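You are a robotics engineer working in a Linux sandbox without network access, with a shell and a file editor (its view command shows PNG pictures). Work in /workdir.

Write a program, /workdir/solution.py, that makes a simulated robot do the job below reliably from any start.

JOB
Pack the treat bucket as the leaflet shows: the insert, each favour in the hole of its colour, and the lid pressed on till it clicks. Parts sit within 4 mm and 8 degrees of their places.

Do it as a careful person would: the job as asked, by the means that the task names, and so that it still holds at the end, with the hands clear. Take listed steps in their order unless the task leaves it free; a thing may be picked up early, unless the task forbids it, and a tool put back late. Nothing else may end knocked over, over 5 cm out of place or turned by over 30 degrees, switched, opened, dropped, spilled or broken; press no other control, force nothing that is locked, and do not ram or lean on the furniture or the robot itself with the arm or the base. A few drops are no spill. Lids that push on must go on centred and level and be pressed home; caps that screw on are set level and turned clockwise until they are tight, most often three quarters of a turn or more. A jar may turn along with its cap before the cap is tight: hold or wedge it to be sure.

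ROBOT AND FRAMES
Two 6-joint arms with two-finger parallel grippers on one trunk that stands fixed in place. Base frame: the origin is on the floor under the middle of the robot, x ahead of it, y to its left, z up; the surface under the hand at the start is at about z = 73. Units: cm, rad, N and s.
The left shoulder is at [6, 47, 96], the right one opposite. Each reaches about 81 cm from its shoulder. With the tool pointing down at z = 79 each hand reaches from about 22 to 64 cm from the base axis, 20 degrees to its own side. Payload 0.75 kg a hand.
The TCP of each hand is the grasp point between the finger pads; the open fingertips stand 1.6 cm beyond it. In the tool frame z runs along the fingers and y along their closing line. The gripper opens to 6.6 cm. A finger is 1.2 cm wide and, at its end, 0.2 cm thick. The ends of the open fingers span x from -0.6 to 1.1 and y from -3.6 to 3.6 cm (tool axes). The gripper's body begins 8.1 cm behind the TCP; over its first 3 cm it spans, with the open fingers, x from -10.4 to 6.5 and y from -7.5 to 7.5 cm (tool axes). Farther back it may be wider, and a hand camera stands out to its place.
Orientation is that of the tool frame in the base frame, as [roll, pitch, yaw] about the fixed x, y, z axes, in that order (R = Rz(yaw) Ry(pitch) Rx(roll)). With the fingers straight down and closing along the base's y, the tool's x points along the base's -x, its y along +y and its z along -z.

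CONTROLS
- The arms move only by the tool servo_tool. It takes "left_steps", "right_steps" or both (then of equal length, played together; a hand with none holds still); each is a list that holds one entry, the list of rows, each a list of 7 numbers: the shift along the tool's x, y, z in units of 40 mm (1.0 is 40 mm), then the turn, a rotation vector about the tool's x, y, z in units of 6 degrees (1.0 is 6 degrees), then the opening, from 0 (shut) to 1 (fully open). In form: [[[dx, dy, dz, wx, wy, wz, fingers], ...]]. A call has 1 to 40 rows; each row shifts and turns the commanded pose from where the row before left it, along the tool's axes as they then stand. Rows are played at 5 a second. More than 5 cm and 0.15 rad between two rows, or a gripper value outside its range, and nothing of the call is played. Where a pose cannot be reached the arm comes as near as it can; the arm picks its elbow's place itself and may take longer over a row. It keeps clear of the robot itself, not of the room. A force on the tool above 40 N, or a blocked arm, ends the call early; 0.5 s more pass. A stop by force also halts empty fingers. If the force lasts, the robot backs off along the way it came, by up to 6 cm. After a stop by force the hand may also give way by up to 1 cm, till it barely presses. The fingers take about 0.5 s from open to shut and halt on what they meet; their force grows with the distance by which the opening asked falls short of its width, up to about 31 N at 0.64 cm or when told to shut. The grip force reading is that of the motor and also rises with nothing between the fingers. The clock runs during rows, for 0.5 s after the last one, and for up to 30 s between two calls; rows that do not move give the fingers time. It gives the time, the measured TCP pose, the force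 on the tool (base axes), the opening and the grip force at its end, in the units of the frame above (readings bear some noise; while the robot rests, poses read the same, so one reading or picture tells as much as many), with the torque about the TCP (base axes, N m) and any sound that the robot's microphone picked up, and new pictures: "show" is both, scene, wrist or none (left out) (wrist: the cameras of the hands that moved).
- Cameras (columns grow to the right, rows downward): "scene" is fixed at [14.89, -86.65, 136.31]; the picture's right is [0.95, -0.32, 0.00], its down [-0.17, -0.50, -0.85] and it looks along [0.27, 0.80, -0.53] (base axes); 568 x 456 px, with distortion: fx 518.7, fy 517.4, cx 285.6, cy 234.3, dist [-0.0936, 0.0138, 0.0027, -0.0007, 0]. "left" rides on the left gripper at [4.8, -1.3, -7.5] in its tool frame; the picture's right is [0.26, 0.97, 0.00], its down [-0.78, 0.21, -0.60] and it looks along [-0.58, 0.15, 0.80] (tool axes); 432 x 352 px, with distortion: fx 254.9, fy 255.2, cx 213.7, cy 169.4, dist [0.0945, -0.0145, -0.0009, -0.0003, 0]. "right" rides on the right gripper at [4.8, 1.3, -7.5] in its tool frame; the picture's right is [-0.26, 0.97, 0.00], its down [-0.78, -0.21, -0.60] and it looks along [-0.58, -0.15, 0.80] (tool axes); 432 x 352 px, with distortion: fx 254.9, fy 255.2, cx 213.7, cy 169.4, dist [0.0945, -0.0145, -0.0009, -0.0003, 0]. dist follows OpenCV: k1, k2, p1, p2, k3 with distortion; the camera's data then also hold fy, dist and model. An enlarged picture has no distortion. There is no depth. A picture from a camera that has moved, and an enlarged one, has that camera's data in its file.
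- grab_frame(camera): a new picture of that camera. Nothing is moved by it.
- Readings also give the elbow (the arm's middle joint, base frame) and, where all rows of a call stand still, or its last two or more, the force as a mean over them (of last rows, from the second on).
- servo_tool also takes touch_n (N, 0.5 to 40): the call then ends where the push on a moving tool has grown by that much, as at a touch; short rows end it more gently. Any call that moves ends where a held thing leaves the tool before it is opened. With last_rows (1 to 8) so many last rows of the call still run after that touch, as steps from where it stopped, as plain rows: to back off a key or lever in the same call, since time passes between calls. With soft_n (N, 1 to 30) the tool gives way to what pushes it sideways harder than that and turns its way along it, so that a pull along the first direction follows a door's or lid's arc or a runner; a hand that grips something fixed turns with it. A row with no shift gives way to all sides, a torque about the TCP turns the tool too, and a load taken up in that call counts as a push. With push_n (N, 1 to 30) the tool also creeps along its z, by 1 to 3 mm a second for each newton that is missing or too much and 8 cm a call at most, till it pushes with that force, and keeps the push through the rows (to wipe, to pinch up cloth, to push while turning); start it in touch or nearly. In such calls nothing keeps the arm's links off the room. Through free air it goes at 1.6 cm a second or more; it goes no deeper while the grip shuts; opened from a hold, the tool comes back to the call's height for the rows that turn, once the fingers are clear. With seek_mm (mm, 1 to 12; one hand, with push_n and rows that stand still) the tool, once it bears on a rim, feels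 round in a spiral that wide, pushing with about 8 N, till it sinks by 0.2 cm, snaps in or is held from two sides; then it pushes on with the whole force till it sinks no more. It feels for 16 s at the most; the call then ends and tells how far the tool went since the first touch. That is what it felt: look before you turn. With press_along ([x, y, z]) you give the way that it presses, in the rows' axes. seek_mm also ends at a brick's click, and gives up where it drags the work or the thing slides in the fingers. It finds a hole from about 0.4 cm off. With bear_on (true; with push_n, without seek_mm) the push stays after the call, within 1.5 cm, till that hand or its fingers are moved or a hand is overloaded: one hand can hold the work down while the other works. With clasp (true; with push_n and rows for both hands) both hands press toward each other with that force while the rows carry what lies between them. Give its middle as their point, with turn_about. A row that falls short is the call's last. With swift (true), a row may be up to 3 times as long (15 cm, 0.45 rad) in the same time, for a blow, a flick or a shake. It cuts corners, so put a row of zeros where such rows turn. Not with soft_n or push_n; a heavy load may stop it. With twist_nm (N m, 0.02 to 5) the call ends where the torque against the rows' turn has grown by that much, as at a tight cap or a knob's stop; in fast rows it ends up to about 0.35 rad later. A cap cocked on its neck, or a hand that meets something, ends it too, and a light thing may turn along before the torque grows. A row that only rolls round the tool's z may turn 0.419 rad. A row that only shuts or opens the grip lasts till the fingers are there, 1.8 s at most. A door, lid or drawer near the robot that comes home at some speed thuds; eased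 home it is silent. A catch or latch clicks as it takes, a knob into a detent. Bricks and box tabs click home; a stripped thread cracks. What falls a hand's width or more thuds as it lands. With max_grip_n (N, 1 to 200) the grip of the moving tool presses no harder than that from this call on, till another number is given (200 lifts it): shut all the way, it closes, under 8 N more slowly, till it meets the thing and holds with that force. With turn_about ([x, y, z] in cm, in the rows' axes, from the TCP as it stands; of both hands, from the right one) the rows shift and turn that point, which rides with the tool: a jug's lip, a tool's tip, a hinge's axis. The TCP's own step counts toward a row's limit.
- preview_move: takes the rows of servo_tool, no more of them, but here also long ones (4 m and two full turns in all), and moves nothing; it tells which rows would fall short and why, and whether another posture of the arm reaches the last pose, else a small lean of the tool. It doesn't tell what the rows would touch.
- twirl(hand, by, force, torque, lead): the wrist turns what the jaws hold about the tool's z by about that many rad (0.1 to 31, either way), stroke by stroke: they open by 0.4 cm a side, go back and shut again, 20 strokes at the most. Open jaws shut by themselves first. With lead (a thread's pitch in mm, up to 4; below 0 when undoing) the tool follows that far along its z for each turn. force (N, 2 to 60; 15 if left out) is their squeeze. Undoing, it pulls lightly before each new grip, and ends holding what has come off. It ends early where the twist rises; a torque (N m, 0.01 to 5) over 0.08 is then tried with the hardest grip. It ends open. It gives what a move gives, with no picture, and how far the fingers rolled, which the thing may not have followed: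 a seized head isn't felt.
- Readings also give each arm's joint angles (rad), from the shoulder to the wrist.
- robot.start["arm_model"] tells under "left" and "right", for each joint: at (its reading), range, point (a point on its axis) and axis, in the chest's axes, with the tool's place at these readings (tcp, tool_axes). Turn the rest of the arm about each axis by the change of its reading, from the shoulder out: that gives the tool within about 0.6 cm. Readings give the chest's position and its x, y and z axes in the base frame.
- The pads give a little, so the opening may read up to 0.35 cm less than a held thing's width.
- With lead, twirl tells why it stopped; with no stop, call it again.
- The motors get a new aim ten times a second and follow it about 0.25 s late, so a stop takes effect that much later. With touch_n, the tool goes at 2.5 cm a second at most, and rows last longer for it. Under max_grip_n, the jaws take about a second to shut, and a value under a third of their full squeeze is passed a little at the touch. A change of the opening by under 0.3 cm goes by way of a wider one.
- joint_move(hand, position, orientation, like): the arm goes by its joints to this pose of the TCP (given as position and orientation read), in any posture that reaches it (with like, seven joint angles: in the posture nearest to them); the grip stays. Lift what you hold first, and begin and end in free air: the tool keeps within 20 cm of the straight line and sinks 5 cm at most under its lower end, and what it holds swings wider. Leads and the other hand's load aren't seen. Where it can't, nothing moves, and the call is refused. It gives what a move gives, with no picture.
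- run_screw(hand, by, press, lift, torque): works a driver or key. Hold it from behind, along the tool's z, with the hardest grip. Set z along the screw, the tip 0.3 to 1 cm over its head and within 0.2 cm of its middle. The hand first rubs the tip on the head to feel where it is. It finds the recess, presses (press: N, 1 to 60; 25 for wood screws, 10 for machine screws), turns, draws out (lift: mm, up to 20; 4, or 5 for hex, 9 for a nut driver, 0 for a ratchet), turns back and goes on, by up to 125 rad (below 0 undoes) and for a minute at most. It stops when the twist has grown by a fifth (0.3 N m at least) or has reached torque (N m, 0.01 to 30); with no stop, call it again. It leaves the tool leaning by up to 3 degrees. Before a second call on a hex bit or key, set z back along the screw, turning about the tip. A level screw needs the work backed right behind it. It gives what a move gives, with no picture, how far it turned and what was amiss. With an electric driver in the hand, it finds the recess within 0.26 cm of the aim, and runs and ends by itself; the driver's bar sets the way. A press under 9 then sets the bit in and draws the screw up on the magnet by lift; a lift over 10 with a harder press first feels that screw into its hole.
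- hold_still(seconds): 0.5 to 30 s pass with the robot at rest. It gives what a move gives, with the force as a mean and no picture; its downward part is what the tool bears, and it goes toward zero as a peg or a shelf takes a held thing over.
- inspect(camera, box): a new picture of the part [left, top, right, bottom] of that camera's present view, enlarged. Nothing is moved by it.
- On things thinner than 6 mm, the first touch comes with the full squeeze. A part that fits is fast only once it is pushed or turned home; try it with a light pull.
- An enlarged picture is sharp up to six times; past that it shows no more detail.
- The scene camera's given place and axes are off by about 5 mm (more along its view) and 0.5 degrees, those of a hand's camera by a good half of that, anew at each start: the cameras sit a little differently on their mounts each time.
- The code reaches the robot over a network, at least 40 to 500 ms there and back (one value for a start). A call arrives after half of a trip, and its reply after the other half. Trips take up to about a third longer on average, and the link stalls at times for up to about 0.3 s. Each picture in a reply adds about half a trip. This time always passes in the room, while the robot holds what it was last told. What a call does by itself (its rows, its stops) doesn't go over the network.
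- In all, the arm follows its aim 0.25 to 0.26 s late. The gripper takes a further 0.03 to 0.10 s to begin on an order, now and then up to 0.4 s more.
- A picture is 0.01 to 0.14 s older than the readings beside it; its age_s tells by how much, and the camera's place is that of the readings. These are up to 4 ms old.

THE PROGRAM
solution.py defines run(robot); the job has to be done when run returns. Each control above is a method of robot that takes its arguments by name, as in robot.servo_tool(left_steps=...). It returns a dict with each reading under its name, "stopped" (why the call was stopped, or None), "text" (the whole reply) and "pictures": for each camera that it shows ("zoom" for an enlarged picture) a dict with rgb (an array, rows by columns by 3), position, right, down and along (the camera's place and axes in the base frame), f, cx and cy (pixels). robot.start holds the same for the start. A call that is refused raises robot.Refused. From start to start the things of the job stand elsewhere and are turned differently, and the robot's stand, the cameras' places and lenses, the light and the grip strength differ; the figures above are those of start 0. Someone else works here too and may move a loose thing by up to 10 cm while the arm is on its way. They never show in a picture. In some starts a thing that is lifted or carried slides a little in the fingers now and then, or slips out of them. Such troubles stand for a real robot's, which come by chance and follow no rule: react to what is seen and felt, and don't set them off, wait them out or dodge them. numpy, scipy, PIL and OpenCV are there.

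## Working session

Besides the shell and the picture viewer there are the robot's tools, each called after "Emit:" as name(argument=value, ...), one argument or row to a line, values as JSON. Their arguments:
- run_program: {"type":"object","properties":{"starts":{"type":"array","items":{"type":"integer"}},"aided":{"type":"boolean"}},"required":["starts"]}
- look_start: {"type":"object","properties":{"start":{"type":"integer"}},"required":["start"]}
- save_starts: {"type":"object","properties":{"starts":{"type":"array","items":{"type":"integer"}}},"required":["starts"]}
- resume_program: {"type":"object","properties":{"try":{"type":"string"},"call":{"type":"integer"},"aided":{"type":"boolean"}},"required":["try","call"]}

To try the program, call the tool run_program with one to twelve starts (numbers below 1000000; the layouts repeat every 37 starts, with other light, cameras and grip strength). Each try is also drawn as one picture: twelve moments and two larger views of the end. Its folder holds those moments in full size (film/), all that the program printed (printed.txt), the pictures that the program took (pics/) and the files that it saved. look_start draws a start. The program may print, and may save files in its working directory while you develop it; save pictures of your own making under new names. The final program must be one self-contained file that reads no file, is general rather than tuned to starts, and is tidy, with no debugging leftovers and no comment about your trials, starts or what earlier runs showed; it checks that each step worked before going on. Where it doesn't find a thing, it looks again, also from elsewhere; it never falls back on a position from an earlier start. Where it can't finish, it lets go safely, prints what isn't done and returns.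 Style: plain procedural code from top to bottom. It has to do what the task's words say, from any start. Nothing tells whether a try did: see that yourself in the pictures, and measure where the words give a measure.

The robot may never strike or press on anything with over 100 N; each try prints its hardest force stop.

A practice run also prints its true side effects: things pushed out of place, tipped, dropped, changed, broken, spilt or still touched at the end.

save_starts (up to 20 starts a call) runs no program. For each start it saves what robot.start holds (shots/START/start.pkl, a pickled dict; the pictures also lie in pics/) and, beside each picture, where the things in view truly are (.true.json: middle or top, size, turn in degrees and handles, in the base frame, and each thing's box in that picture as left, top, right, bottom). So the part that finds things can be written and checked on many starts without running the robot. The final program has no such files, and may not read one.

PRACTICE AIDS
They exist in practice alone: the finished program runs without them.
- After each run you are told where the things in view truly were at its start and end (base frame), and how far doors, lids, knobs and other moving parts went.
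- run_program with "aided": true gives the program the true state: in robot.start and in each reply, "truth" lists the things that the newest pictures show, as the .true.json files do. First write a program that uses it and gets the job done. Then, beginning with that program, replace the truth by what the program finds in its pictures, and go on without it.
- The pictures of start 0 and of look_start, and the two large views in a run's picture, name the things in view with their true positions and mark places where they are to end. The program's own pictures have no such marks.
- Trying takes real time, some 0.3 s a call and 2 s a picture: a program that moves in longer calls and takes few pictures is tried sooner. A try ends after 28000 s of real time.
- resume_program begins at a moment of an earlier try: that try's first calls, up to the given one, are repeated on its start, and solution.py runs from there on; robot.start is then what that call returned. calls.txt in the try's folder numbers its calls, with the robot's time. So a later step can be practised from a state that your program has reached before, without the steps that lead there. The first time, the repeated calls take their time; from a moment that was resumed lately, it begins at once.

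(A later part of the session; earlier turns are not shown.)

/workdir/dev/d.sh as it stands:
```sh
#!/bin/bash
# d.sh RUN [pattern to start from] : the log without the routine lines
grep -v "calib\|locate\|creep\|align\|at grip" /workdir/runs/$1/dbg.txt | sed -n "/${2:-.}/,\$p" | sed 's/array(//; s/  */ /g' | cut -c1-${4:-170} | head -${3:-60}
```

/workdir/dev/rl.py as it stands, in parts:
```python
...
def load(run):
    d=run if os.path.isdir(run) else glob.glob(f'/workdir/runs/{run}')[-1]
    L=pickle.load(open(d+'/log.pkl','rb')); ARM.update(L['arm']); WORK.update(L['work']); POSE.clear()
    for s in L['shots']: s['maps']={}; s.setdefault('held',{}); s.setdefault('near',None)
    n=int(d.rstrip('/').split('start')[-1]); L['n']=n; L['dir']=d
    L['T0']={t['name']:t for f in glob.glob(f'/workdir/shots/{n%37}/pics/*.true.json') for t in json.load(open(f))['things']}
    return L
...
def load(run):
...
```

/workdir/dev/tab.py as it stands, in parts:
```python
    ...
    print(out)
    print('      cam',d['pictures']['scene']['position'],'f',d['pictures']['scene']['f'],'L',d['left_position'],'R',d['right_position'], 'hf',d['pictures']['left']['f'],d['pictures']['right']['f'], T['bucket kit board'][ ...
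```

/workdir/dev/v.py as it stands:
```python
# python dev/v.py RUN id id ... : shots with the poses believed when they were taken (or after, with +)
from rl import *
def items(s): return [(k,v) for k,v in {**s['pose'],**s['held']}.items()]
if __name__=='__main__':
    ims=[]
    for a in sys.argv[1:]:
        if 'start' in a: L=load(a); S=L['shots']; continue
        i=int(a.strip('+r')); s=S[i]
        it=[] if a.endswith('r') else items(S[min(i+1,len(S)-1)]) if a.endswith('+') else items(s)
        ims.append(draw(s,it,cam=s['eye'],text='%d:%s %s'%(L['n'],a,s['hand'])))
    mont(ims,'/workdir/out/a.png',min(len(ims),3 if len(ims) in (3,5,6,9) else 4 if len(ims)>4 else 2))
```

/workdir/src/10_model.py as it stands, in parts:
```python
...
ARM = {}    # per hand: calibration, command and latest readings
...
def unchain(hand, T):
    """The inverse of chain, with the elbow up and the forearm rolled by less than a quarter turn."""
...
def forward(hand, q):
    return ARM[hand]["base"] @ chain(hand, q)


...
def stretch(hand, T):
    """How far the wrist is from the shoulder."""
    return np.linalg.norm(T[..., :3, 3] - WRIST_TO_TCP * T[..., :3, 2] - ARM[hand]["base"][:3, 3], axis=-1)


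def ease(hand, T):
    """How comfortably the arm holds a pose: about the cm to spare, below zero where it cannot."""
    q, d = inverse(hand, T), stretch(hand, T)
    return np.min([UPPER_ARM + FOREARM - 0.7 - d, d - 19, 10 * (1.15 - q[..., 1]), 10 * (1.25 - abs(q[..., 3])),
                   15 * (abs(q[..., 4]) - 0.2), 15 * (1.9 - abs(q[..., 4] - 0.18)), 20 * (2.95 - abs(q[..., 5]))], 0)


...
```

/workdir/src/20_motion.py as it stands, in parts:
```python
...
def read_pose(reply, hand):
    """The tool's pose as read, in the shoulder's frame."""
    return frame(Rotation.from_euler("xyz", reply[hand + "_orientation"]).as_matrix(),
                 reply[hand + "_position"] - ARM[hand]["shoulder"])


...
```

```bash
cd /workdir; cat dev/rl.py dev/lib.py dev/moves.py dev/t12.py dev/fake.py; ls runs | tail -12; dev/d.sh 012_start27 "CHOOSE" 40 200
```

```text
from lib import *
import lib
QUIET=[True]
def dbg(*a):
    if not QUIET[0]: print(*a)
lib.dbg=dbg
def load(run):
    d=run if os.path.isdir(run) else glob.glob(f'/workdir/runs/{run}')[-1]
    L=pickle.load(open(d+'/log.pkl','rb')); ARM.update(L['arm']); WORK.update(L['work']); POSE.clear()
    for s in L['shots']: s['maps']={}; s.setdefault('held',{}); s.setdefault('near',None)
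    n=int(d.rstrip('/').split('start')[-1]); L['n']=n; L['dir']=d
    L['T0']={t['name']:t for f in glob.glob(f'/workdir/shots/{n%37}/pics/*.true.json') for t in json.load(open(f))['things']}
    return L
def err(n,P,T):
    if P is None: return 'NONE'
    h=PARTS[n][0][0][2]/2 if n in FAVOURS else 0; c=np.array([[0,0,h]])
    e=(carry(P,c)-carry(T,c))[0]; a=np.degrees(angle_between(P[:3,2],T[:3,2])); y=''
    if n=='insert' or not PARTS[n][0][1]:
        m=360 if n=='insert' else 90 if 'jelly' in n else 180; y=' y%.0f'%((np.degrees(steps_of(inv(T)@P)[5])+m/2)%m-m/2)
    return '%.1f/%.1f t%.0f%s'%(np.hypot(*e[:2]),e[2],a,y)
_load=load
def load(run):
    L=_load(run)
    for t in L['start'].get('truth') or []: L['T0'][t['name']]=t
    b=L['T0']['bucket kit board']
    if 'favour holder' not in L['T0']:
        c=(shift(*b['centre'])@turn('z',np.radians(b['yaw']+90))@shift(2.5,27.15))[:3,3]
        L['T0']['favour holder']=dict(b,centre=c,foot_top_z=[73.9,75.1])
    return L
import glob,pickle,sys,os,json,time
sys.path.insert(0,'/workdir/dev')
from mont import mont
for f in sorted(glob.glob('/workdir/src/*.py')): exec(compile(open(f).read(),f,'exec'),globals())
np.set_printoptions(precision=2,suppress=True,linewidth=220)
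TN={'insert':'card insert','lid':'bucket lid','bucket':'treat bucket','holder':'favour holder'}
def true_pose(T,name):
    t=T[TN.get(name,name)]; yaw=np.radians(t['yaw']+90)
    if t['tilt']>45:
        return shift(*t['centre'])@turn('z',yaw)@turn('y',np.pi/2)@shift(z=-PARTS[name][0][0][2]/2)
    return shift(t['centre'][0],t['centre'][1],t['foot_top_z'][0])@turn('z',yaw)
def draw(shot,items,cam=None,k=1,text=''):
    im=cv2.resize(shot['rgb'][...,::-1],None,fx=k,fy=k,interpolation=cv2.INTER_CUBIC); cam=eye(shot) if cam is None else cam
    m=cv2.resize((layer(shot,'open')*255).astype(np.uint8),None,fx=k,fy=k)
    cv2.drawContours(im,cv2.findContours((m<128).astype(np.uint8),cv2.RETR_LIST,cv2.CHAIN_APPROX_NONE)[0],-1,(0,140,255),1)
    for name,pose in items:
        if name not in PARTS: continue
        tc=inv(cam)@pose
        for col,P,w,o in outline(name,inv(tc)[:3,3]):
            for u in pixels(shot,carry(tc,P)):
                if abs(u).max()<5000: cv2.circle(im,tuple(((u+0.5)*k*8-4).astype(int)),8,(255,0,255) if col!='purple' else (0,255,255),-1,cv2.LINE_AA,3)
    if text: cv2.putText(im,text,(3,14),0,0.45,(0,0,0),3); cv2.putText(im,text,(3,14),0,0.45,(255,255,255),1)
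    return im
from rl import *
for run in sys.argv[1:]:
  for d in sorted(glob.glob(f'/workdir/runs/{run}')):
    L=load(d); last={t['name']:t for t in L['start']['truth']}; seen={k:0 for k in last}; o=[]
    for i,(n,k,r) in enumerate(L['calls']):
        for t in r.get('truth') or []:
            nm=t['name']
            if nm not in list(FAVOURS)+list(TN.values()): continue
            if nm in last and np.linalg.norm(np.subtract(t['centre'],last[nm]['centre']))>1.0:
                o.append('%s calls %d..%d %s/%s -> %s/%s t%s'%(nm,seen[nm],i+1,last[nm]['centre'],last[nm]['yaw'],t['centre'],t['yaw'],t['tilt']))
            last[nm]=t; seen[nm]=i+1
    print(L['n'],*o,sep='\n  ')
from fake import *
def tp(r,n):
    T=r.truth
    if 'favour holder' not in T:
        b=T['bucket kit board']; c=(shift(*b['centre'])@turn('z',np.radians(b['yaw']+90))@shift(2.5,27.15))[:3,3]; T['favour holder']=dict(b,centre=c,foot_top_z=[73.9,75.1])
    return true_pose(T,n)
def lean(g): return np.degrees(np.arctan2(-g[2,0],-g[2,2]))
def go(h,T,o):
    if not travel(h,T): o.append('!ROUTE'); r.T[h]=T; ARM[h]['command']=inv(shift(*ARM[h]['shoulder']))@T; note(r.reply())
if __name__=='__main__':
 for n in map(int,sys.argv[1:]):
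  r=Fake(n); 
  for f in glob.glob(f'shots/{n}/pics/*.true.json'):
    for t in json.load(open(f))['things']: r.truth.setdefault(t['name'],t)
  set_up(r); t=time.time(); o=[]
  for k in ['holder','bucket','lid','insert',*FAVOURS]: POSE[k]=tp(r,k)
  for name in ['insert',*FAVOURS,'lid']:
    o.append('|'+name[:3])
    for hop in range(4):
        cost,h,grip,place,final=choose(name)
        if h is None: o.append('!NONE'); POSE.pop(name); break
        o.append('%s%.0f:%.0f'%(h[0].upper() if final else h[0],lean(grip),cost))
        park(other_hand(h)); w=float(grip_width(name,grip)); ARM[h]['opening']=w+1.6; r.w[h]=ARM[h]['width']=w+1.6
        go(h,forward(h,rise(h,POSE[name]@grip,np.array([4.5]))[0]),o); glide(h,POSE[name]@grip)
        ARM[h].update(holds=name,grasp=inv(grip),opening=w); r.w[h]=ARM[h]['width']=w; POSE.pop(name)
        go(h,forward(h,rise(h,place@grip,np.array([(6.5 if name in FAVOURS else 16 if name=='insert' else 2) if final else 2]))[0]),o); glide(h,place@grip)
        ARM[h].update(holds=None,opening=w+0.8); r.w[h]=ARM[h]['width']=w+.8; POSE[name]=place
        if final: break
  print(n,' '.join(o),r.rows,'%.0fs'%(time.time()-t),flush=True)
# kinematic stand-in for the robot, for planner tests
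from lib import *
import lib
def dbg(*a): pass
lib.dbg=dbg
class Fake:
    class Refused(Exception): pass
    def __init__(s,n):
        s.start=pickle.load(open(f'/workdir/shots/{n}/start.pkl','rb')); s.T={h:frame(Rotation.from_euler('xyz',s.start[h+'_orientation']).as_matrix(),s.start[h+'_position']) for h in HANDS}; s.w={h:6.6 for h in HANDS}; s.rows=0; s.calls=0
        s.truth={t['name']:t for t in json.load(open(glob.glob(f'/workdir/shots/{n}/pics/*scene*.true.json')[0]))['things']}
    def reply(s):
        r=dict(stopped=None,text='')
        for h in HANDS: r.update({h+'_position':s.T[h][:3,3].tolist(),h+'_orientation':Rotation.from_matrix(s.T[h][:3,:3]).as_euler('xyz'),h+'_grip_width':s.w[h]})
        return r
    def servo_tool(s,**k):
        s.calls+=1
        for h in HANDS:
            for row in k.get(h+'_steps',[[]])[0]:
                s.T[h]=s.T[h]@nudge(np.r_[np.array(row[:3])*4,np.radians(np.array(row[3:6])*6)]); s.w[h]=row[6]*6.6; s.rows+=1
        return s.reply()
    def joint_move(s,hand,position,orientation,like):
        s.T[hand]=frame(Rotation.from_euler('xyz',orientation).as_matrix(),position); return s.reply()
    def inspect(s,camera,box):
        C=s.T[camera]@ARM[camera]['mount']
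        return dict(pictures=dict(zoom=dict(rgb=np.zeros((349,432,3),np.uint8),f=255,cx=214,cy=169,position=C[:3,3],right=C[:3,0],down=C[:3,1],along=C[:3,2])))
010_start5
010_start9
011_start0
011_start3
011_start5
011_start9
012_start0
012_start14
012_start2
012_start27
012_start5
012_start9
[52 151s] CHOOSE insert 0.35 left True ([33.56, -3.83, 74.8 ]), 5)
[56 163s] sight left insert 21 [ 0.02 -0.01 -0.03] [ 0.33 0.01 -0.03] [0.9]
[58 165s] watch right 22 [ 0.01 -0.29 0.03] 0.99
[60 167s] sight left insert 23 [ 0.03 -0.02 -0. ] [0.05 0.22 0.41] [0.92]
[66 175s] gripped insert 2.08 2.20 [-0.16 -0. 0.05 0. 0. -0.01]
[69 180s] watch right 24 [-0.02 -0.23 0.06] 0.68
[70 180s] load insert [25] [-0.03 -0.06 0.02] [-0.34 -0.26 -0.31] 0.99 [0.06 0.05 0.02]
[76 186s] PUT FAILED 2.08
[78 187s] watch right 26 [-0.02 -0.13 0.14] 0.68
[79 187s] load insert [27] [ 0. -0.01 0. ] [ 0.02 -0.05 0.01] 0.98 [0.06 0.05 0.02]
[85 193s] PUT FAILED 2.08
[87 194s] watch right 28 [ 0.01 -0.14 0.14] 0.66
[88 194s] load insert [29] [0. 0. 0.] [0.06 0.07 0.06] 0.99 [0.06 0.05 0.02]
[94 200s] PUT FAILED 2.08
[96 203s] watch right 30 [-0.01 -0.21 0.09] 0.91
[98 205s] load insert [31] [ 0. -0.01 -0. ] [-0.03 -0.11 -0.06] 0.94 [0.05 0.04 0.02]
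[104 211s] landed [ 0.04 0.09 -0.05] [-0.64 0.71 -0.09]
[107 216s] CHOOSE insert 0.35 left True ([33.56, -3.83, 74.8 ]), 5)
[110 221s] sight left insert 32 [ 0.16 -0.07 0.02] [ 0.93 -0.66 0.42] [0.91]
[112 223s] watch right 33 [ 0. -0.2 0.08] 0.98
[114 224s] sight left insert 34 [0. 0. 0.] [ 0. -0. -0.] [0.03]
[118 230s] CHOOSE insert 0.34 left True ([33.56, -3.83, 74.8 ]), 5)
[121 235s] sight left insert 37 [ 0.02 -0.08 0. ] [-0.38 -0.25 -0.04] [0.95]
[123 237s] watch right 38 [-0.04 -0.2 0.08] 0.98
[125 238s] sight left insert 39 [ 0.02 -0.04 -0.02] [ 0.1 -0.01 0.07] [0.94]
[132 247s] gripped insert 2.08 2.20 [ 0.09 -0.08 0.16 -0. 0. -0. ]
[135 253s] watch right 40 [ 0.07 -0.15 0.12] 0.68
[136 253s] load insert [41] [-0.06 -0.02 0. ] [-0.29 0.09 -0.06] 0.97 [0.04 0.04 0.02]
[142 258s] PUT FAILED 2.08
[144 259s] watch right 42 [ 0.06 -0.14 0.12] 0.68
[145 259s] load insert [43] [-0. 0.01 0. ] [-0.03 0.07 -0.01] 0.97 [0.04 0.04 0.02]
[151 265s] PUT FAILED 2.08
[153 266s] watch right 44 [ 0.06 -0.13 0.12] 0.67
[154 266s] load insert [45] [ 0. -0. -0.] [ 0.01 -0.01 0. ] 0.95 [0.04 0.04 0.02]
[160 272s] PUT FAILED 2.08
[162 274s] watch right 46 [ 0.05 -0.21 0.1 ] 0.93
[164 277s] load insert [47] [ 0.01 0. -0. ] [ 0.03 0.04 -0.02] 0.93 [0.04 0.04 0.02]
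[172 284s] landed [-0.05 0.07 -0.12] [-0.03 0.04 -0.08]
[175 289s] CHOOSE insert 0.35 left True ([33.56, -3.83, 74.8 ]), 5)
[178 293s] sight left insert 48 [0.01 0.03 0.09] [ 0.3 -0.53 -0.18] [0.96]
```

View /workdir/start0/pics/000_scene.png

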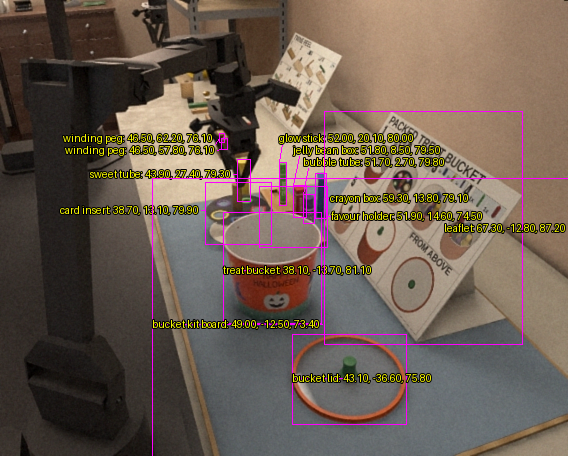

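```bash
cd /workdir; export OMP_NUM_THREADS=1; cat > dev/t15.py <<'E'
from rl import *
L=load(sys.argv[1]); a,b=int(sys.argv[2]),int(sys.argv[3]); h=sys.argv[4]
for i in range(a,b):
    n,k,r=L['calls'][i]
    if h+'_position' not in r: print(i,n); continue
    q=unchain(h,read_pose(r,h)); T=forward(h,q+ARM[h]['errors'][:6])
    print(i,n,{x:(len(v[0]) if 'steps' in x else v) for x,v in k.items() if x not in('position','orientation','like')},T[:3,3],q,'str %.1f ease %.1f'%(stretch(h,T),ease(h,T)),np.array(r[h+'_wrist_force']),r[h+'_grip_width'],r['stopped'])
E
python dev/t15.py 012_start27 64 80 left
```

```text
64 servo_tool {'left_steps': 1} [34.78 19.19 84.55] [ 0.76  0.3   1.92 -0.01  0.87  0.01] str 39.3 ease 8.5 [-4.9  4.5  0.9] 3.8 None
65 servo_tool {'left_steps': 10} [34.85 19.12 84.55] [ 0.76  0.3   1.92 -0.01  0.87  0.01] str 39.3 ease 8.5 [-0.6  1.1  1.1] 2.08 None
66 servo_tool {'left_steps': 6} [34.84 19.09 86.96] [ 0.76  0.26  1.89 -0.01  0.94  0.01] str 39.9 ease 8.9 [ 0.5 -1.3 -6.1] 2.08 None
67 servo_tool {'left_steps': 15} [ 33.44  -3.21 101.25] [ 1.06  0.75  0.57 -0.01  1.7   0.06] str 59.5 ease 0.4 [-10.   15.7  -6.6] 2.08 None
68 inspect
69 inspect
70 servo_tool {'left_steps': 2} [ 33.41  -3.42 100.  ] [ 1.07  0.88  0.36 -0.02  1.84  0.07] str 60.4 ease -0.5 [ 1.6 -1.9  2.3] 2.08 None
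71 servo_tool {'left_steps': 1} [33.12 -3.16 99.26] [ 1.07  0.88  0.4  -0.02  1.84  0.07] str 60.3 ease -0.4 [-4.2  5.9 -3.8] 2.08 None
72 servo_tool {'left_steps': 1} [ 33.26  -3.28 100.26] [ 1.07  0.89  0.33 -0.01  1.87  0.07] str 60.4 ease -0.5 [-6.   9.2 -3.3] 2.08 None
73 servo_tool {'left_steps': 1} [ 33.31  -3.36 100.32] [ 1.07  0.89  0.33 -0.02  1.86  0.07] str 60.4 ease -0.6 [-2.8  5.8 -0.1] 2.08 None
74 servo_tool {'left_steps': 1} [33.44 -3.36 99.7 ] [ 1.07  0.89  0.35 -0.02  1.85  0.07] str 60.4 ease -0.5 [-5.5 10.4 -2.9] 2.08 None
75 servo_tool {'left_steps': 1} [ 33.21  -3.3  100.09] [ 1.07  0.89  0.33 -0.01  1.87  0.07] str 60.4 ease -0.5 [-5.3  9.6 -3. ] 2.08 None
76 servo_tool {'left_steps': 2} [ 33.36  -3.33 101.15] [ 1.07  0.75  0.57 -0.02  1.69  0.07] str 59.5 ease 0.4 [ 10.3 -18.3   4.2] 2.08 None
77 inspect
78 inspect
79 servo_tool {'left_steps': 2} [ 33.38  -3.39 100.14] [ 1.07  0.9   0.32 -0.02  1.87  0.06] str 60.5 ease -0.6 [-0.6 -0.2  1. ] 2.08 None
```

```bash
cd /workdir; export OMP_NUM_THREADS=1; dev/d.sh 012_start2 "CHOOSE glow" 22 200; python dev/v.py 012_start2 91 91r 92 93
```

```text
[407 701s] CHOOSE glow stick 5.78 left False ([34.08, -4.86, 73.9 ]), 10)
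[411 712s] sight left glow stick 91 [ 0.4 -0.09 0.02] [ 0.12 -0.05 0. ] [0.16]
[428 744s] CHOOSE glow stick inf None False None
```

View /workdir/out/a.png

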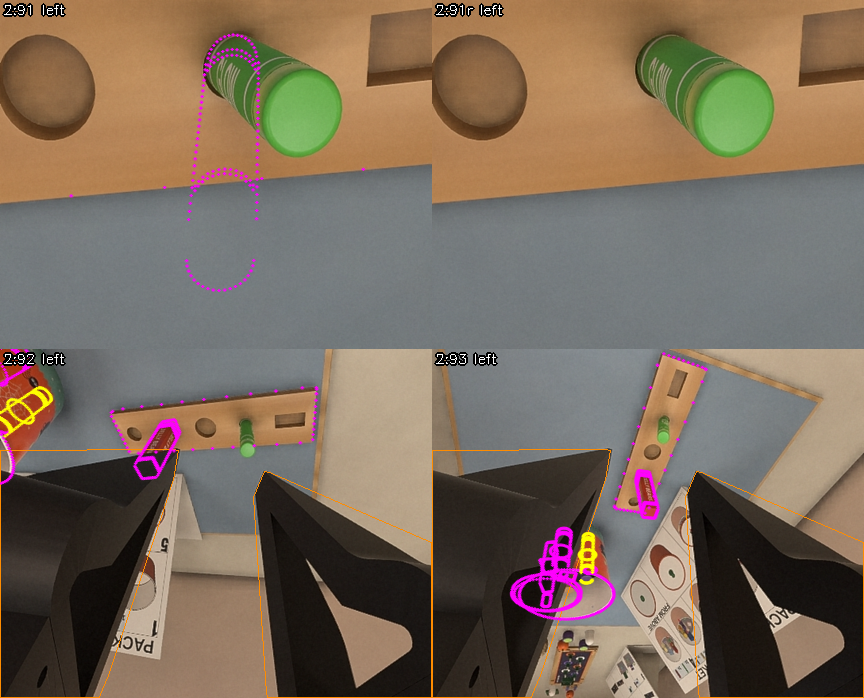

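```bash
cd /workdir; export OMP_NUM_THREADS=1; cat > dev/t16.py <<'E'
from rl import *
L=load(sys.argv[1]); nm=sys.argv[2]; last=None
for i,(n,k,r) in enumerate([(0,0,L['start'])]+L['calls']):
    for t in r.get('truth') or []:
        if t['name']==nm:
            c=(t['centre'],t['tilt'],t['yaw'])
            if c!=last: print(i,c)
            last=c
E
python dev/t16.py 012_start2 "glow stick"; grep -n "STOPPED" runs/012_start2/dbg.txt | cut -c1-200; grep locate runs/012_start2/dbg.txt; python - <<'E'
import glob,json
for n in range(37):
    T={t['name']:t for f in glob.glob(f'/workdir/shots/{n}/pics/*.true.json') for t in json.load(open(f))['things']}
    print(n,[ (k[:3],T[k]['tilt']) for k in ['crayon box','sweet tube','bubble tube','glow stick','jelly bean box'] if k in T and T[k]['tilt']>0],end='; ')
E
```

```text
0 ([53.9, 13.7, 80.0], 0, -90.0)
340 ([52.5, 14.6, 79.9], 17, -92.0)
398 ([52.5, 14.5, 79.9], 17, -92.0)
193:[342 599s] STOPPED stopped in row 5 (left hand): the force on the tool passed its limit at 52 N (the readings are from after the stop); the commanded pose is now the measured one
[16 26s] locate insert [38.63  3.7  73.7 ] [ 0.02 -0.01  1.  ] 0.75
[18 32s] locate insert [38.94  3.54 73.32] [ 0.01 -0.    1.  ] 0.99
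[20 40s] locate insert [39.02  3.02 73.66] [ 0.   -0.01  1.  ] 1.00
[22 48s] locate insert [39.13  2.72 74.1 ] [-0. -0.  1.] 0.98
[25 60s] locate insert [39.3   2.82 74.01] [-0.01 -0.    1.  ] 0.96
[28 71s] locate insert [39.32  2.67 74.01] [-0.  0.  1.] 0.99
[30 79s] locate insert [39.22  2.63 73.89] [0. 0. 1.] 0.98
[32 82s] locate insert [39.22  2.7  73.92] [ 0. -0.  1.] 0.99
[35 92s] locate insert [38.98  3.81 75.06] [-0.02 -0.01  1.  ] 0.97
[37 101s] locate insert [38.85  2.53 73.58] [-0.01 -0.    1.  ] 0.98
[39 105s] locate insert [38.68  2.67 73.71] [ 0.01 -0.    1.  ] 1.00
[41 110s] locate insert [39.16  2.62 73.84] [-0.01  0.    1.  ] 0.49
[43 118s] locate insert [38.92  2.84 73.91] [ 0.   -0.01  1.  ] 0.95
[45 124s] locate insert [38.85  2.66 73.84] [-0.  0.  1.] 0.99
[47 128s] locate insert [38.91  2.71 73.83] [0. 0. 1.] 0.99
[49 135s] locate insert [38.98  2.69 73.9 ] [-0. -0.  1.] 0.99
[49 135s] locate holder [53.91  8.24 73.83] [ 0. -0.  1.] 0.67
[49 135s] locate bucket [ 43.18 -18.74  74.02] [-0.   -0.01  1.  ] 0.97
[49 135s] locate lid [ 39.07 -41.33  73.65] [-0.01 -0.02  1.  ] 0.85
[49 135s] locate crayon box [61.97 23.72 73.74] [-0.   -0.01  1.  ] 0.70
[49 135s] locate sweet tube [53.12 25.98 74.53] [-0.04  1.   -0.  ] 0.95
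[49 135s] locate bubble tube [53.94 -3.69 73.92] [-0.01  0.    1.  ] 0.64
[49 135s] locate glow stick [54.16 13.76 74.09] [-0.01 -0.    1.  ] 0.77
[49 135s] locate jelly bean box [53.97  2.1  73.8 ] [-0.01  0.    1.  ] 0.75
[96 233s] locate crayon box [61.87 23.73 73.9 ] [-0.  0.  1.] 0.64
[232 441s] locate bucket [46.83 -1.49 73.94] [-0. -0.  1.] 0.05
[241 459s] locate bucket [53.4  -0.78 73.76] [ 0.01 -0.    1.  ] 0.24
[272 496s] locate bucket [52.51  0.12 73.94] [-0.01  0.    1.  ] 0.36
[285 515s] locate bucket [52.56  0.68 73.92] [ 0. -0.  1.] 0.34
[302 539s] locate bucket [52.37  0.13 73.93] [ 0. -0.  1.] 0.41
[338 592s] locate bubble tube None None 0.00
[352 619s] locate bubble tube [31.3   2.79 73.9 ] [0.01 0.01 1.  ] 0.66
[358 635s] locate bucket [ 43.48 -18.84  73.93] [-0.01 -0.01  1.  ] 1.00
[415 718s] locate glow stick [52.1  14.8  74.24] [-0.01 -0.    1.  ] 0.27
[428 744s] locate glow stick [61.47 27.41 74.59] [-0.46 -0.89  0.01] 0.55
0 []; 1 []; 2 [('swe', 90)]; 3 []; 4 []; 5 []; 6 []; 7 []; 8 [('swe', 90)]; 9 []; 10 []; 11 []; 12 []; 13 []; 14 [('cra', 90)]; 15 [('swe', 90)]; 16 []; 17 []; 18 []; 19 []; 20 []; 21 []; 22 []; 23 []; 24 []; 25 []; 26 []; 27 [('cra', 90), ('swe', 90)]; 28 []; 29 []; 30 []; 31 []; 32 []; 33 []; 34 []; 35 []; 36 []; 
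```

```bash
cd /workdir; export OMP_NUM_THREADS=1; dev/d.sh 012_start2 "CHOOSE sweet" 75 150 | grep -v "aim\|load"
```

```text
[174 349s] CHOOSE sweet tube 7.91 left False ([ 27.12, -16.14, 73.9 ]), 75)
[178 363s] sight left sweet tube 46 [ 0.14 -0.01 0.1 ] [-0.16 0.79 -0. ] [1.03 0.64]
[180 365s] watch right 47 [-0.33 0.08 -0.03] 0.83
[182 368s] sight left sweet tube 48 [-0.06 0.03 -0.07] [ 0.04 -0.44 0. ] [1.02]
[190 379s] gripped sweet tube 2.74 2.90 [-0.15 0.16 -0.04 -0.01 -0. -0. ]
[193 389s] watch right 49 [-0.34 0.14 -0.03] 0.82
[206 404s] landed [ 0.45 -0.75 0.62] [-4.04 -2.13 2.64]
[206 404s] PUT FAILED 2.74
[208 407s] watch right 51 [-0.34 0.06 -0.02] 0.82
[223 424s] landed [-0.13 -0.66 0.06] [-1.63 -0.82 0.52]
[226 429s] CHOOSE sweet tube 1.65 right True ([ 40.8 , -14.94, 75.02]), 0)
[230 439s] sight right sweet tube 53 [-0.2 0.04 0.26] [1.32 0.59 0. ] [0.67]
[232 441s] watch left 54 [ 0. 0. -0.] 0.00
[234 443s] sight right sweet tube 55 [ 0.05 0.08 -0.42] [1.86 0.74 0. ] [0.94]
[238 450s] gripped sweet tube 2.75 2.90 [ 0.06 -0.01 0.25 0. -0. 0. ]
[241 459s] watch left 56 [ 0. 0. -0.] 0.00
[262 481s] landed [-0.03 0. -0.05] [-0.29 -0.26 -0.01]
[266 486s] sight right sweet tube 60 [-0.04 -0. 0.04] [0.23 0.18 0. ] [0.93]
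[266 486s] CHOOSE bubble tube 6.30 right False ([ 29.82, -10.52, 73.9 ]), 25)
[270 493s] sight right bubble tube 61 [-0.12 -0.03 0.16] [-0.02 0.25 0. ] [0.78]
[272 496s] watch left 62 [ 0. 0. -0.] 0.00
[274 498s] sight right bubble tube 63 [0.08 0.07 0.18] [ 0.27 -0.11 -0. ] [0.98]
[282 509s] gripped bubble tube 2.06 2.20 [ 0.09 -0.22 -0.09 0. 0. -0.01]
[285 515s] watch left 64 [ 0. 0. -0.] 0.00
[293 525s] landed [0.21 0.24 0.01] [ 0.21 -0.18 -0.08]
[296 530s] CHOOSE bubble tube 1.64 right True ([ 46.31, -15.22, 75. ]), 5)
[300 536s] sight right bubble tube 66 [-0.44 -0.41 0.12] [-0.12 0.13 0. ] [0.81]
[302 539s] watch left 67 [ 0. 0. -0.] 0.00
[302 539s] BUCKET MOVED [ 9.15 18.98 0.02]
[302 539s] CHOOSE bubble tube 5.64 right False ([31.46, 2.96, 73.9 ]), 0)
[306 544s] sight right bubble tube 68 [-0.03 -0.11 0.03] [-0.17 0.04 0. ] [0.83]
[308 546s] watch left 69 [ 0.18 -0.07 0.03] 0.61
[310 548s] sight right bubble tube 70 [ 0.03 0.02 -0.06] [0.05 0.02 0. ] [0.91]
[313 555s] gripped bubble tube 2.05 2.20 [ 0.08 0.1 0.23 -0. 0.01 0. ]
[316 560s] watch left 71 [-0.06 0.2 0.04] 0.57
[325 570s] landed [-0.01 0.01 -0.05] [ 0.33 -0.19 -0.07]
[328 575s] CHOOSE bubble tube 5.47 left False ([40.53, 10.37, 73.9 ]), 0)
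[332 587s] sight left bubble tube 73 [ 0. -0. 0.] [ 0. -0. -0.] [0.03]
[342 599s] STOPPED stopped in row 5 (left hand): the force on the tool passed its limit at 52 N (the readings are from after the stop); the commanded 
[352 619s] CHOOSE bubble tube 5.47 left False ([42.04, 11.86, 73.9 ]), 0)
[356 632s] sight left bubble tube 81 [0.04 0.26 0.17] [ 0.22 -0.56 -0. ] [0.82]
[358 635s] watch right 82 [-0.83 0.13 -0.03] 0.07
[358 635s] BUCKET MOVED [ -8.89 -18.97 0.02]
[358 635s] CHOOSE bubble tube 1.64 right True ([ 46.58, -15.22, 75. ]), 5)
[362 648s] sight right bubble tube 83 [ 0.03 -0.27 -0.02] [ 0.06 0.04 -0. ] [0.93]
[364 651s] watch left 84 [-0.32 0.36 -0.1 ] 0.78
[366 653s] sight right bubble tube 85 [ 0.08 0.11 -0.04] [ 0.03 -0.06 -0. ] [0.93]
[371 661s] gripped bubble tube 2.05 2.20 [-0.24 -0.01 -0.3 -0. -0. 0.01]
[374 666s] watch left 86 [-0.52 0.35 0.1 ] 0.81
[403 696s] landed [0.03 0.02 0.01] [ 0.4 -0.08 0.01]
[407 701s] sight right bubble tube 90 [-0.02 0.01 0.04] [-0.21 -0.34 -0. ] [0.91]
[407 701s] CHOOSE glow stick 5.78 left False ([34.08, -4.86, 73.9 ]), 10)
[411 712s] sight left glow stick 91 [ 0.4 -0.09 0.02] [ 0.12 -0.05 0. ] [0.16]
[428 744s] CHOOSE glow stick inf None False None
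```

```bash
cd /workdir; export OMP_NUM_THREADS=1; python dev/v.py 012_start2 47 54 67 73 74 75; grep -n "creep" runs/012_start2/dbg.txt | sed -n '/\[19[4-9]\|\[20[0-6]/p' | cut -c1-150; python dev/moves.py 012_start2
```

```text
111:[202 400s]   creep [ 0.1  -0.24  0.7 ] [-1.73 -0.32  0.34] 0.60 [-3.3  9.6  5.9]
112:[203 401s]   creep [ 0.05 -0.3   0.6 ] [-1.85  0.07  0.18] 0.48 [-2.8  9.8  5.5]
113:[204 402s]   creep [ 0.19 -0.4   0.56] [-2.56 -0.5   1.25] 0.29 [-1.2  9.2  5.8]
114:[205 402s]   creep [ 0.32 -0.6   0.57] [-3.53 -1.45  2.17] 0.06 [-2.   8.4  6.4]
115:[206 404s]   creep [ 0.45 -0.75  0.62] [-4.04 -2.13  2.64] -0.21 [-3.4  7.7  5.6]
2
  card insert calls 63..64 [38.8, 2.6, 79.9]/-65.0 -> [38.8, 2.5, 82.4]/-65.0 t0
  card insert calls 64..65 [38.8, 2.5, 82.4]/-65.0 -> [43.3, -18.7, 97.7]/105.0 t1
  card insert calls 68..69 [43.3, -18.7, 96.8]/105.0 -> [43.2, -18.8, 95.8]/105.0 t1
  card insert calls 70..71 [43.1, -18.8, 95.7]/105.0 -> [43.0, -18.7, 86.7]/105.0 t0
  card insert calls 74..75 [43.1, -18.9, 86.7]/105.0 -> [43.2, -18.9, 81.5]/105.0 t1
  crayon box calls 112..113 [61.8, 23.6, 79.3]/-59.0 -> [61.6, 23.8, 81.6]/-59.0 t0
  crayon box calls 113..114 [61.6, 23.8, 81.6]/-59.0 -> [33.4, -5.3, 96.1]/-61.0 t1
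  crayon box calls 115..116 [33.4, -5.3, 96.1]/-61.0 -> [33.1, -5.6, 82.2]/-61.0 t2
  crayon box calls 117..118 [33.1, -5.6, 82.2]/-61.0 -> [33.0, -5.4, 79.8]/-68.0 t1
  crayon box calls 145..146 [33.1, -5.7, 79.1]/-67.0 -> [33.1, -5.6, 81.5]/-67.0 t0
  crayon box calls 146..147 [33.1, -5.6, 81.5]/-67.0 -> [38.9, -20.0, 95.6]/-74.0 t1
  crayon box calls 148..149 [38.9, -20.0, 95.6]/-74.0 -> [38.6, -20.1, 88.2]/-75.0 t1
  crayon box calls 150..151 [38.6, -20.1, 88.2]/-75.0 -> [38.8, -19.6, 86.5]/-75.0 t3
  crayon box calls 163..164 [38.7, -19.7, 84.7]/-75.0 -> [38.6, -20.1, 80.9]/-75.0 t1
  sweet tube calls 190..191 [52.7, 31.2, 74.4]/-177.0 -> [52.6, 31.3, 76.9]/-177.0 t90
  sweet tube calls 191..192 [52.6, 31.3, 76.9]/-177.0 -> [26.8, -16.3, 96.0]/48.0 t0
  sweet tube calls 193..194 [26.8, -16.3, 95.9]/48.0 -> [26.9, -16.1, 81.7]/48.0 t1
  sweet tube calls 195..196 [26.9, -16.1, 81.7]/48.0 -> [27.2, -16.1, 80.1]/49.0 t1
  sweet tube calls 206..207 [27.7, -16.7, 79.9]/51.0 -> [34.4, -4.9, 96.7]/65.0 t3
  sweet tube calls 208..209 [34.4, -4.9, 96.7]/65.0 -> [33.8, -5.4, 82.6]/65.0 t3
  sweet tube calls 210..211 [33.8, -5.4, 82.6]/65.0 -> [33.8, -5.6, 80.5]/65.0 t2
  sweet tube calls 211..212 [33.8, -5.6, 80.5]/65.0 -> [32.9, -6.0, 80.1]/63.0 t2
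  sweet tube calls 238..239 [33.1, -6.2, 79.3]/67.0 -> [33.1, -6.2, 81.8]/67.0 t0
  sweet tube calls 239..240 [33.1, -6.2, 81.8]/67.0 -> [40.9, -14.9, 95.8]/-52.0 t1
  sweet tube calls 241..242 [40.9, -14.9, 95.8]/-52.0 -> [40.7, -15.0, 88.5]/-53.0 t1
  sweet tube calls 243..244 [40.7, -15.0, 88.5]/-53.0 -> [40.7, -15.0, 86.5]/-53.0 t0
  sweet tube calls 257..258 [40.7, -15.0, 84.8]/-53.0 -> [40.8, -14.9, 81.0]/-53.0 t0
  bubble tube calls 282..283 [53.8, -3.8, 79.9]/-91.0 -> [53.7, -3.9, 82.0]/-91.0 t1
  bubble tube calls 283..284 [53.7, -3.9, 82.0]/-91.0 -> [29.6, -10.6, 96.4]/-76.0 t1
  bubble tube calls 285..286 [29.6, -10.5, 96.4]/-76.0 -> [29.7, -10.4, 82.5]/-76.0 t1
  bubble tube calls 287..288 [29.7, -10.4, 82.4]/-76.0 -> [29.6, -10.5, 80.5]/-75.0 t2
  bubble tube calls 313..314 [29.4, -10.8, 79.6]/-76.0 -> [29.4, -10.9, 82.0]/-76.0 t1
  bubble tube calls 314..315 [29.4, -10.9, 82.0]/-76.0 -> [31.2, 2.4, 96.4]/-77.0 t4
  bubble tube calls 316..317 [31.2, 2.5, 96.4]/-77.0 -> [31.3, 2.7, 82.1]/-76.0 t1
  bubble tube calls 318..319 [31.3, 2.7, 82.1]/-76.0 -> [31.4, 2.7, 80.0]/-76.0 t0
  glow stick calls 339..340 [53.9, 13.7, 80.0]/-90.0 -> [52.5, 14.6, 79.9]/-92.0 t17
  bubble tube calls 371..372 [31.3, 2.8, 79.7]/-77.0 -> [31.3, 3.0, 82.0]/-77.0 t0
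  bubble tube calls 372..373 [31.3, 3.0, 82.0]/-77.0 -> [46.5, -15.1, 96.1]/-87.0 t1
  bubble tube calls 374..375 [46.5, -15.1, 96.1]/-87.0 -> [46.7, -15.2, 88.9]/-87.0 t0
  bubble tube calls 376..377 [46.7, -15.2, 88.9]/-87.0 -> [46.3, -15.3, 86.7]/-86.0 t0
  bubble tube calls 398..399 [46.1, -15.4, 85.2]/-86.0 -> [46.1, -15.4, 81.3]/-86.0 t0
```

View /workdir/out/a.png

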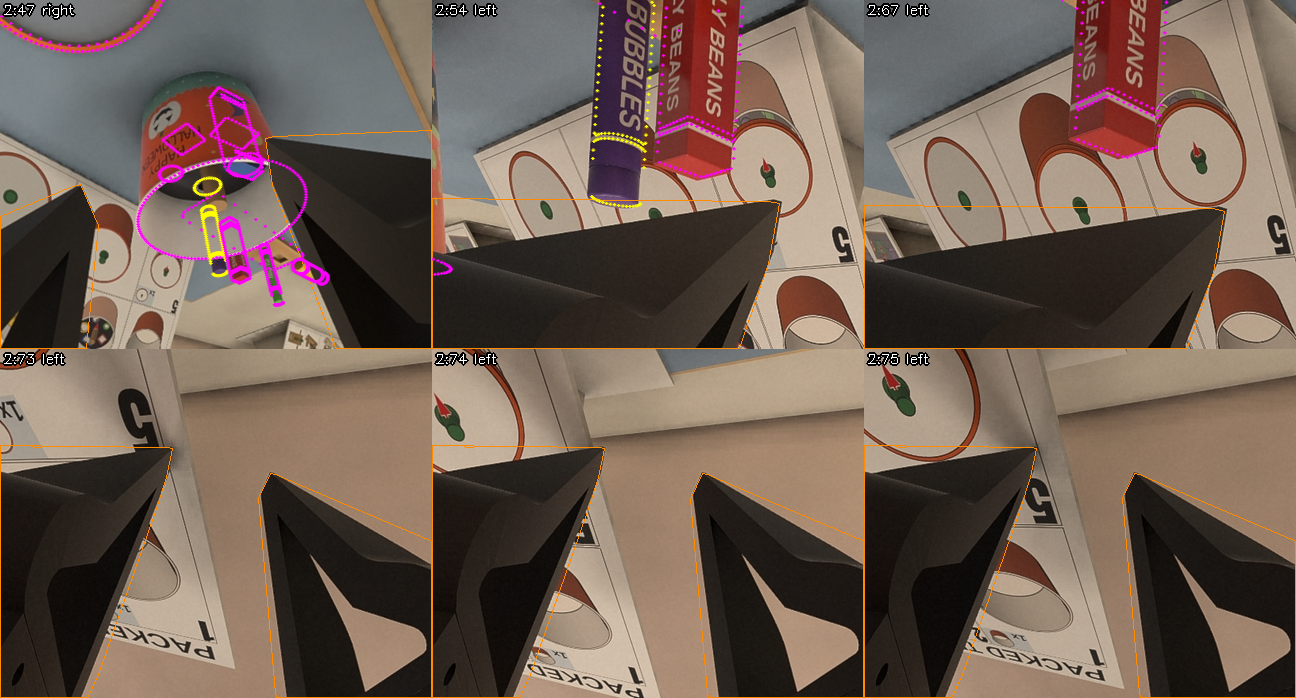

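```bash
cd /workdir; export OMP_NUM_THREADS=1; python dev/t15.py 012_start2 189 232 left | cut -c1-170 | awk 'NR<7 || NR>17'; python - <<'E'
import sys; sys.path.insert(0,'/workdir/dev')
from rl import *
L=load('012_start2')
for i in [190,191,193,206,208,222,223,224,225,226,227,228,329,330]:
    n,k,r=L['calls'][i]
    if 'left_position' in r: print(i,np.array(r['left_joint angles']),r['text'][:130].replace('\n',' '))
E
```

```text
189 servo_tool {'left_steps': 12} [52.72 33.98 75.5 ] [0.17 0.73 1.54 0.35 0.86 1.56] str 47.6 ease 4.1 [0.4 1.4 2.5] 2.74 None
190 servo_tool {'left_steps': 5} [52.58 34.   77.99] [0.17 0.68 1.54 0.34 0.91 1.58] str 47.6 ease 4.7 [ 2.8 -0.7 -6. ] 2.74 None
191 servo_tool {'left_steps': 39} [ 26.67 -15.26  98.6 ] [ 1.22  0.53  1.57 -0.27 -0.26  0.26] str 47.2 ease 0.9 [ 0.3 -1.2  3.7] 2.74 None
192 inspect
193 servo_tool {'left_steps': 8} [ 26.78 -15.05  84.34] [ 1.22  0.82  1.59 -0.14 -0.56  0.11] str 46.8 ease 3.2 [-0.4  3.4  2.6] 2.74 None
194 inspect
206 servo_tool {'left_steps': 12} [34.02 -3.79 99.31] [ 1.09  0.32  1.93  0.19 -0.44 -0.11] str 39.6 ease 3.7 [ 4.9 -8.6 -4. ] 2.74 None
207 inspect
208 servo_tool {'left_steps': 8} [33.45 -4.31 85.26] [ 1.11  0.68  1.93  0.13 -0.8  -0.02] str 39.4 ease 4.7 [ 0.  -0.9  3.6] 2.74 None
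209 inspect
210 servo_tool {'left_steps': 4, 'touch_n': 12} [33.42 -4.46 83.11] [ 1.11  0.74  1.91  0.13 -0.84 -0.03] str 40.0 ease 4.1 [-3.4  6.   4.4] 2.74 None
211 servo_tool {'left_steps': 1} [32.45 -4.87 82.74] [ 1.12  0.75  1.91  0.12 -0.84 -0.06] str 39.9 ease 4.0 [0.  1.5 2.5] 2.74 None
212 servo_tool {'left_steps': 1} [32.79 -4.58 82.34] [ 1.11  0.75  1.91  0.11 -0.83 -0.03] str 39.9 ease 4.0 [ 3.2 -7.5 -8.2] 2.74 None
213 servo_tool {'left_steps': 1} [32.98 -4.51 82.53] [ 1.11  0.75  1.91  0.13 -0.83 -0.05] str 39.9 ease 4.0 [ 0.7  0.4 -7.3] 2.74 None
214 servo_tool {'left_steps': 1} [32.82 -4.66 82.65] [ 1.12  0.74  1.91  0.12 -0.83 -0.06] str 39.9 ease 4.0 [ 0.   1.4 -6.3] 2.74 None
215 servo_tool {'left_steps': 1} [32.66 -4.79 82.83] [ 1.12  0.74  1.91  0.12 -0.83 -0.04] str 40.0 ease 4.1 [ 0.4 -0.3 -7.9] 2.74 None
216 servo_tool {'left_steps': 1} [32.54 -4.87 82.75] [ 1.12  0.74  1.91  0.11 -0.82 -0.05] str 40.0 ease 4.1 [-2.2  4.7  1. ] 2.74 None
217 servo_tool {'left_steps': 1} [32.45 -4.96 82.83] [ 1.12  0.74  1.91  0.11 -0.83 -0.02] str 40.0 ease 4.0 [-3.   5.4  4.1] 2.74 None
218 servo_tool {'left_steps': 1} [32.45 -5.   82.68] [ 1.12  0.75  1.9   0.11 -0.84 -0.  ] str 40.1 ease 4.0 [-2.   6.4  4.4] 2.74 None
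219 servo_tool {'left_steps': 1} [32.75 -4.8  82.13] [ 1.12  0.76  1.9   0.14 -0.84 -0.01] str 40.2 ease 3.9 [-2.6  6.1  4.3] 2.74 None
220 servo_tool {'left_steps': 1} [32.59 -4.97 81.99] [ 1.12  0.76  1.9   0.13 -0.83 -0.04] str 40.3 ease 3.9 [-2.8  4.5  4.4] 2.74 None
221 servo_tool {'left_steps': 1} [32.46 -5.11 81.95] [ 1.13  0.76  1.89  0.12 -0.83 -0.05] str 40.3 ease 3.8 [-4.3  7.1  8. ] 2.74 None
222 servo_tool {'left_steps': 1} [32.62 -5.21 81.97] [ 1.12  0.77  1.89  0.12 -0.85 -0.03] str 40.5 ease 3.7 [-3.5  8.5 10.4] 2.74 None
223 servo_tool {'left_steps': 1} [32.98 -5.07 82.15] [ 1.12  0.78  1.89  0.14 -0.86 -0.01] str 40.5 ease 3.7 [-1.1  1.5  0.6] 2.74 None
224 servo_tool {'left_steps': 3} [32.97 -5.1  82.18] [ 1.12  0.78  1.88  0.14 -0.86 -0.01] str 40.5 ease 3.7 [-0.5  0.5 -1.5] 3.74 None
225 servo_tool {'left_steps': 9} [33.34 -4.97 87.36] [ 1.12  0.64  1.92  0.17 -0.78 -0.01] str 39.7 ease 5.1 [ 3.3 -7.6 -7.3] 3.74 None
226 servo_tool {'left_steps': 25} [47.6  15.58 91.52] [ 0.64  0.27  2.01 -0.31 -0.02  0.13] str 37.6 ease -2.6 [ 6.8 -4.3 -5.6] 3.74 None
227 servo_tool {'right_steps': 1} [47.6  15.59 91.54] [ 0.64  0.27  2.01 -0.29 -0.02  0.1 ] str 37.6 ease -2.5 [ 5.5 -3.2 -5.7] 3.74 None
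228 servo_tool {'right_steps': 18} [47.6  15.63 91.6 ] [ 0.64  0.26  2.01 -0.34 -0.02  0.15] str 37.6 ease -2.5 [ 4.6 -3.1 -4.2] 3.74 None
229 inspect
230 servo_tool {'right_steps': 5} [47.6  15.64 91.63] [ 0.64  0.26  2.01 -0.35 -0.02  0.16] str 37.6 ease -2.6 [ 4.3 -3.  -5. ] 3.74 None
231 inspect
190 [0.17 0.68 0.   1.54 0.34 0.92 1.58] time: 380.5 left_position: [52.45, 33.94, 77.95] left_orientation: [3.114, -0.265, -1.517] left_wrist_force: [2.8, -0.7, -6.0] lef
191 [ 1.22  0.53  0.    1.56 -0.28 -0.26  0.26] time: 389.1 left_position: [26.99, -15.04, 98.35] left_orientation: [-3.098, 1.293, 1.892] left_wrist_force: [0.3, -1.2, 3.7] left
193 [ 1.22  0.83  0.    1.58 -0.14 -0.56  0.11] time: 392.0 left_position: [27.11, -14.82, 84.14] left_orientation: [-3.096, 1.29, 1.894] left_wrist_force: [-0.4, 3.4, 2.6] left_
206 [ 1.09  0.32  0.    1.92  0.18 -0.44 -0.1 ] time: 406.8 left_position: [34.25, -3.55, 99.03] left_orientation: [-2.973, 1.325, 2.309] left_wrist_force: [4.9, -8.6, -4.0] left
208 [ 1.1   0.68  0.    1.93  0.13 -0.79 -0.02] time: 409.8 left_position: [33.71, -4.04, 85.07] left_orientation: [-2.958, 1.325, 2.321] left_wrist_force: [0.0, -0.9, 3.6] left_
222 [ 1.12  0.78  0.    1.88  0.12 -0.85 -0.03] time: 423.9 left_position: [32.89, -4.95, 81.8] left_orientation: [-3.03, 1.325, 2.227] left_wrist_force: [-3.5, 8.5, 10.4] left_t
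223 [ 1.12  0.78  0.    1.88  0.14 -0.86 -0.01] time: 424.9 left_position: [33.25, -4.81, 81.97] left_orientation: [-2.906, 1.33, 2.37] left_wrist_force: [-1.1, 1.5, 0.6] left_to
224 [ 1.12  0.78  0.    1.88  0.14 -0.86 -0.01] time: 426.2 left_position: [33.24, -4.84, 82.0] left_orientation: [-2.901, 1.332, 2.375] left_wrist_force: [-0.5, 0.5, -1.5] left_
225 [ 1.12  0.64  0.    1.92  0.17 -0.78 -0.01] time: 428.8 left_position: [33.6, -4.71, 87.16] left_orientation: [-2.765, 1.337, 2.529] left_wrist_force: [3.3, -7.6, -7.3] left_
226 [ 0.64  0.27  0.    2.01 -0.33 -0.02  0.15] time: 433.1 left_position: [47.64, 15.82, 91.28] left_orientation: [2.93, 0.869, 2.218] left_wrist_force: [6.8, -4.3, -5.6] left_t
227 [ 0.64  0.27  0.    2.01 -0.34 -0.02  0.15] time: 434.1 left_position: [47.63, 15.83, 91.29] left_orientation: [2.922, 0.868, 2.208] left_wrist_force: [5.5, -3.2, -5.7] left_
228 [ 0.64  0.27  0.    2.01 -0.34 -0.02  0.15] time: 438.8 left_position: [47.64, 15.87, 91.36] left_orientation: [2.922, 0.869, 2.208] left_wrist_force: [4.6, -3.1, -4.2] left_
329 [ 0.63  0.29  0.    1.96 -0.35 -0.01  0.18] time: 583.1 left_position: [49.14, 15.56, 91.71] left_orientation: [2.927, 0.885, 2.232] left_wrist_force: [-0.7, -0.2, 1.0] left_
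330 [ 0.68  1.22  0.    0.44 -0.53  0.52  0.39] time: 586.6 left_position: [68.8, 2.84, 87.94] left_orientation: [2.772, 1.002, 2.326] left_wrist_force: [-13.0, 11.3, 5.6] left_t
```

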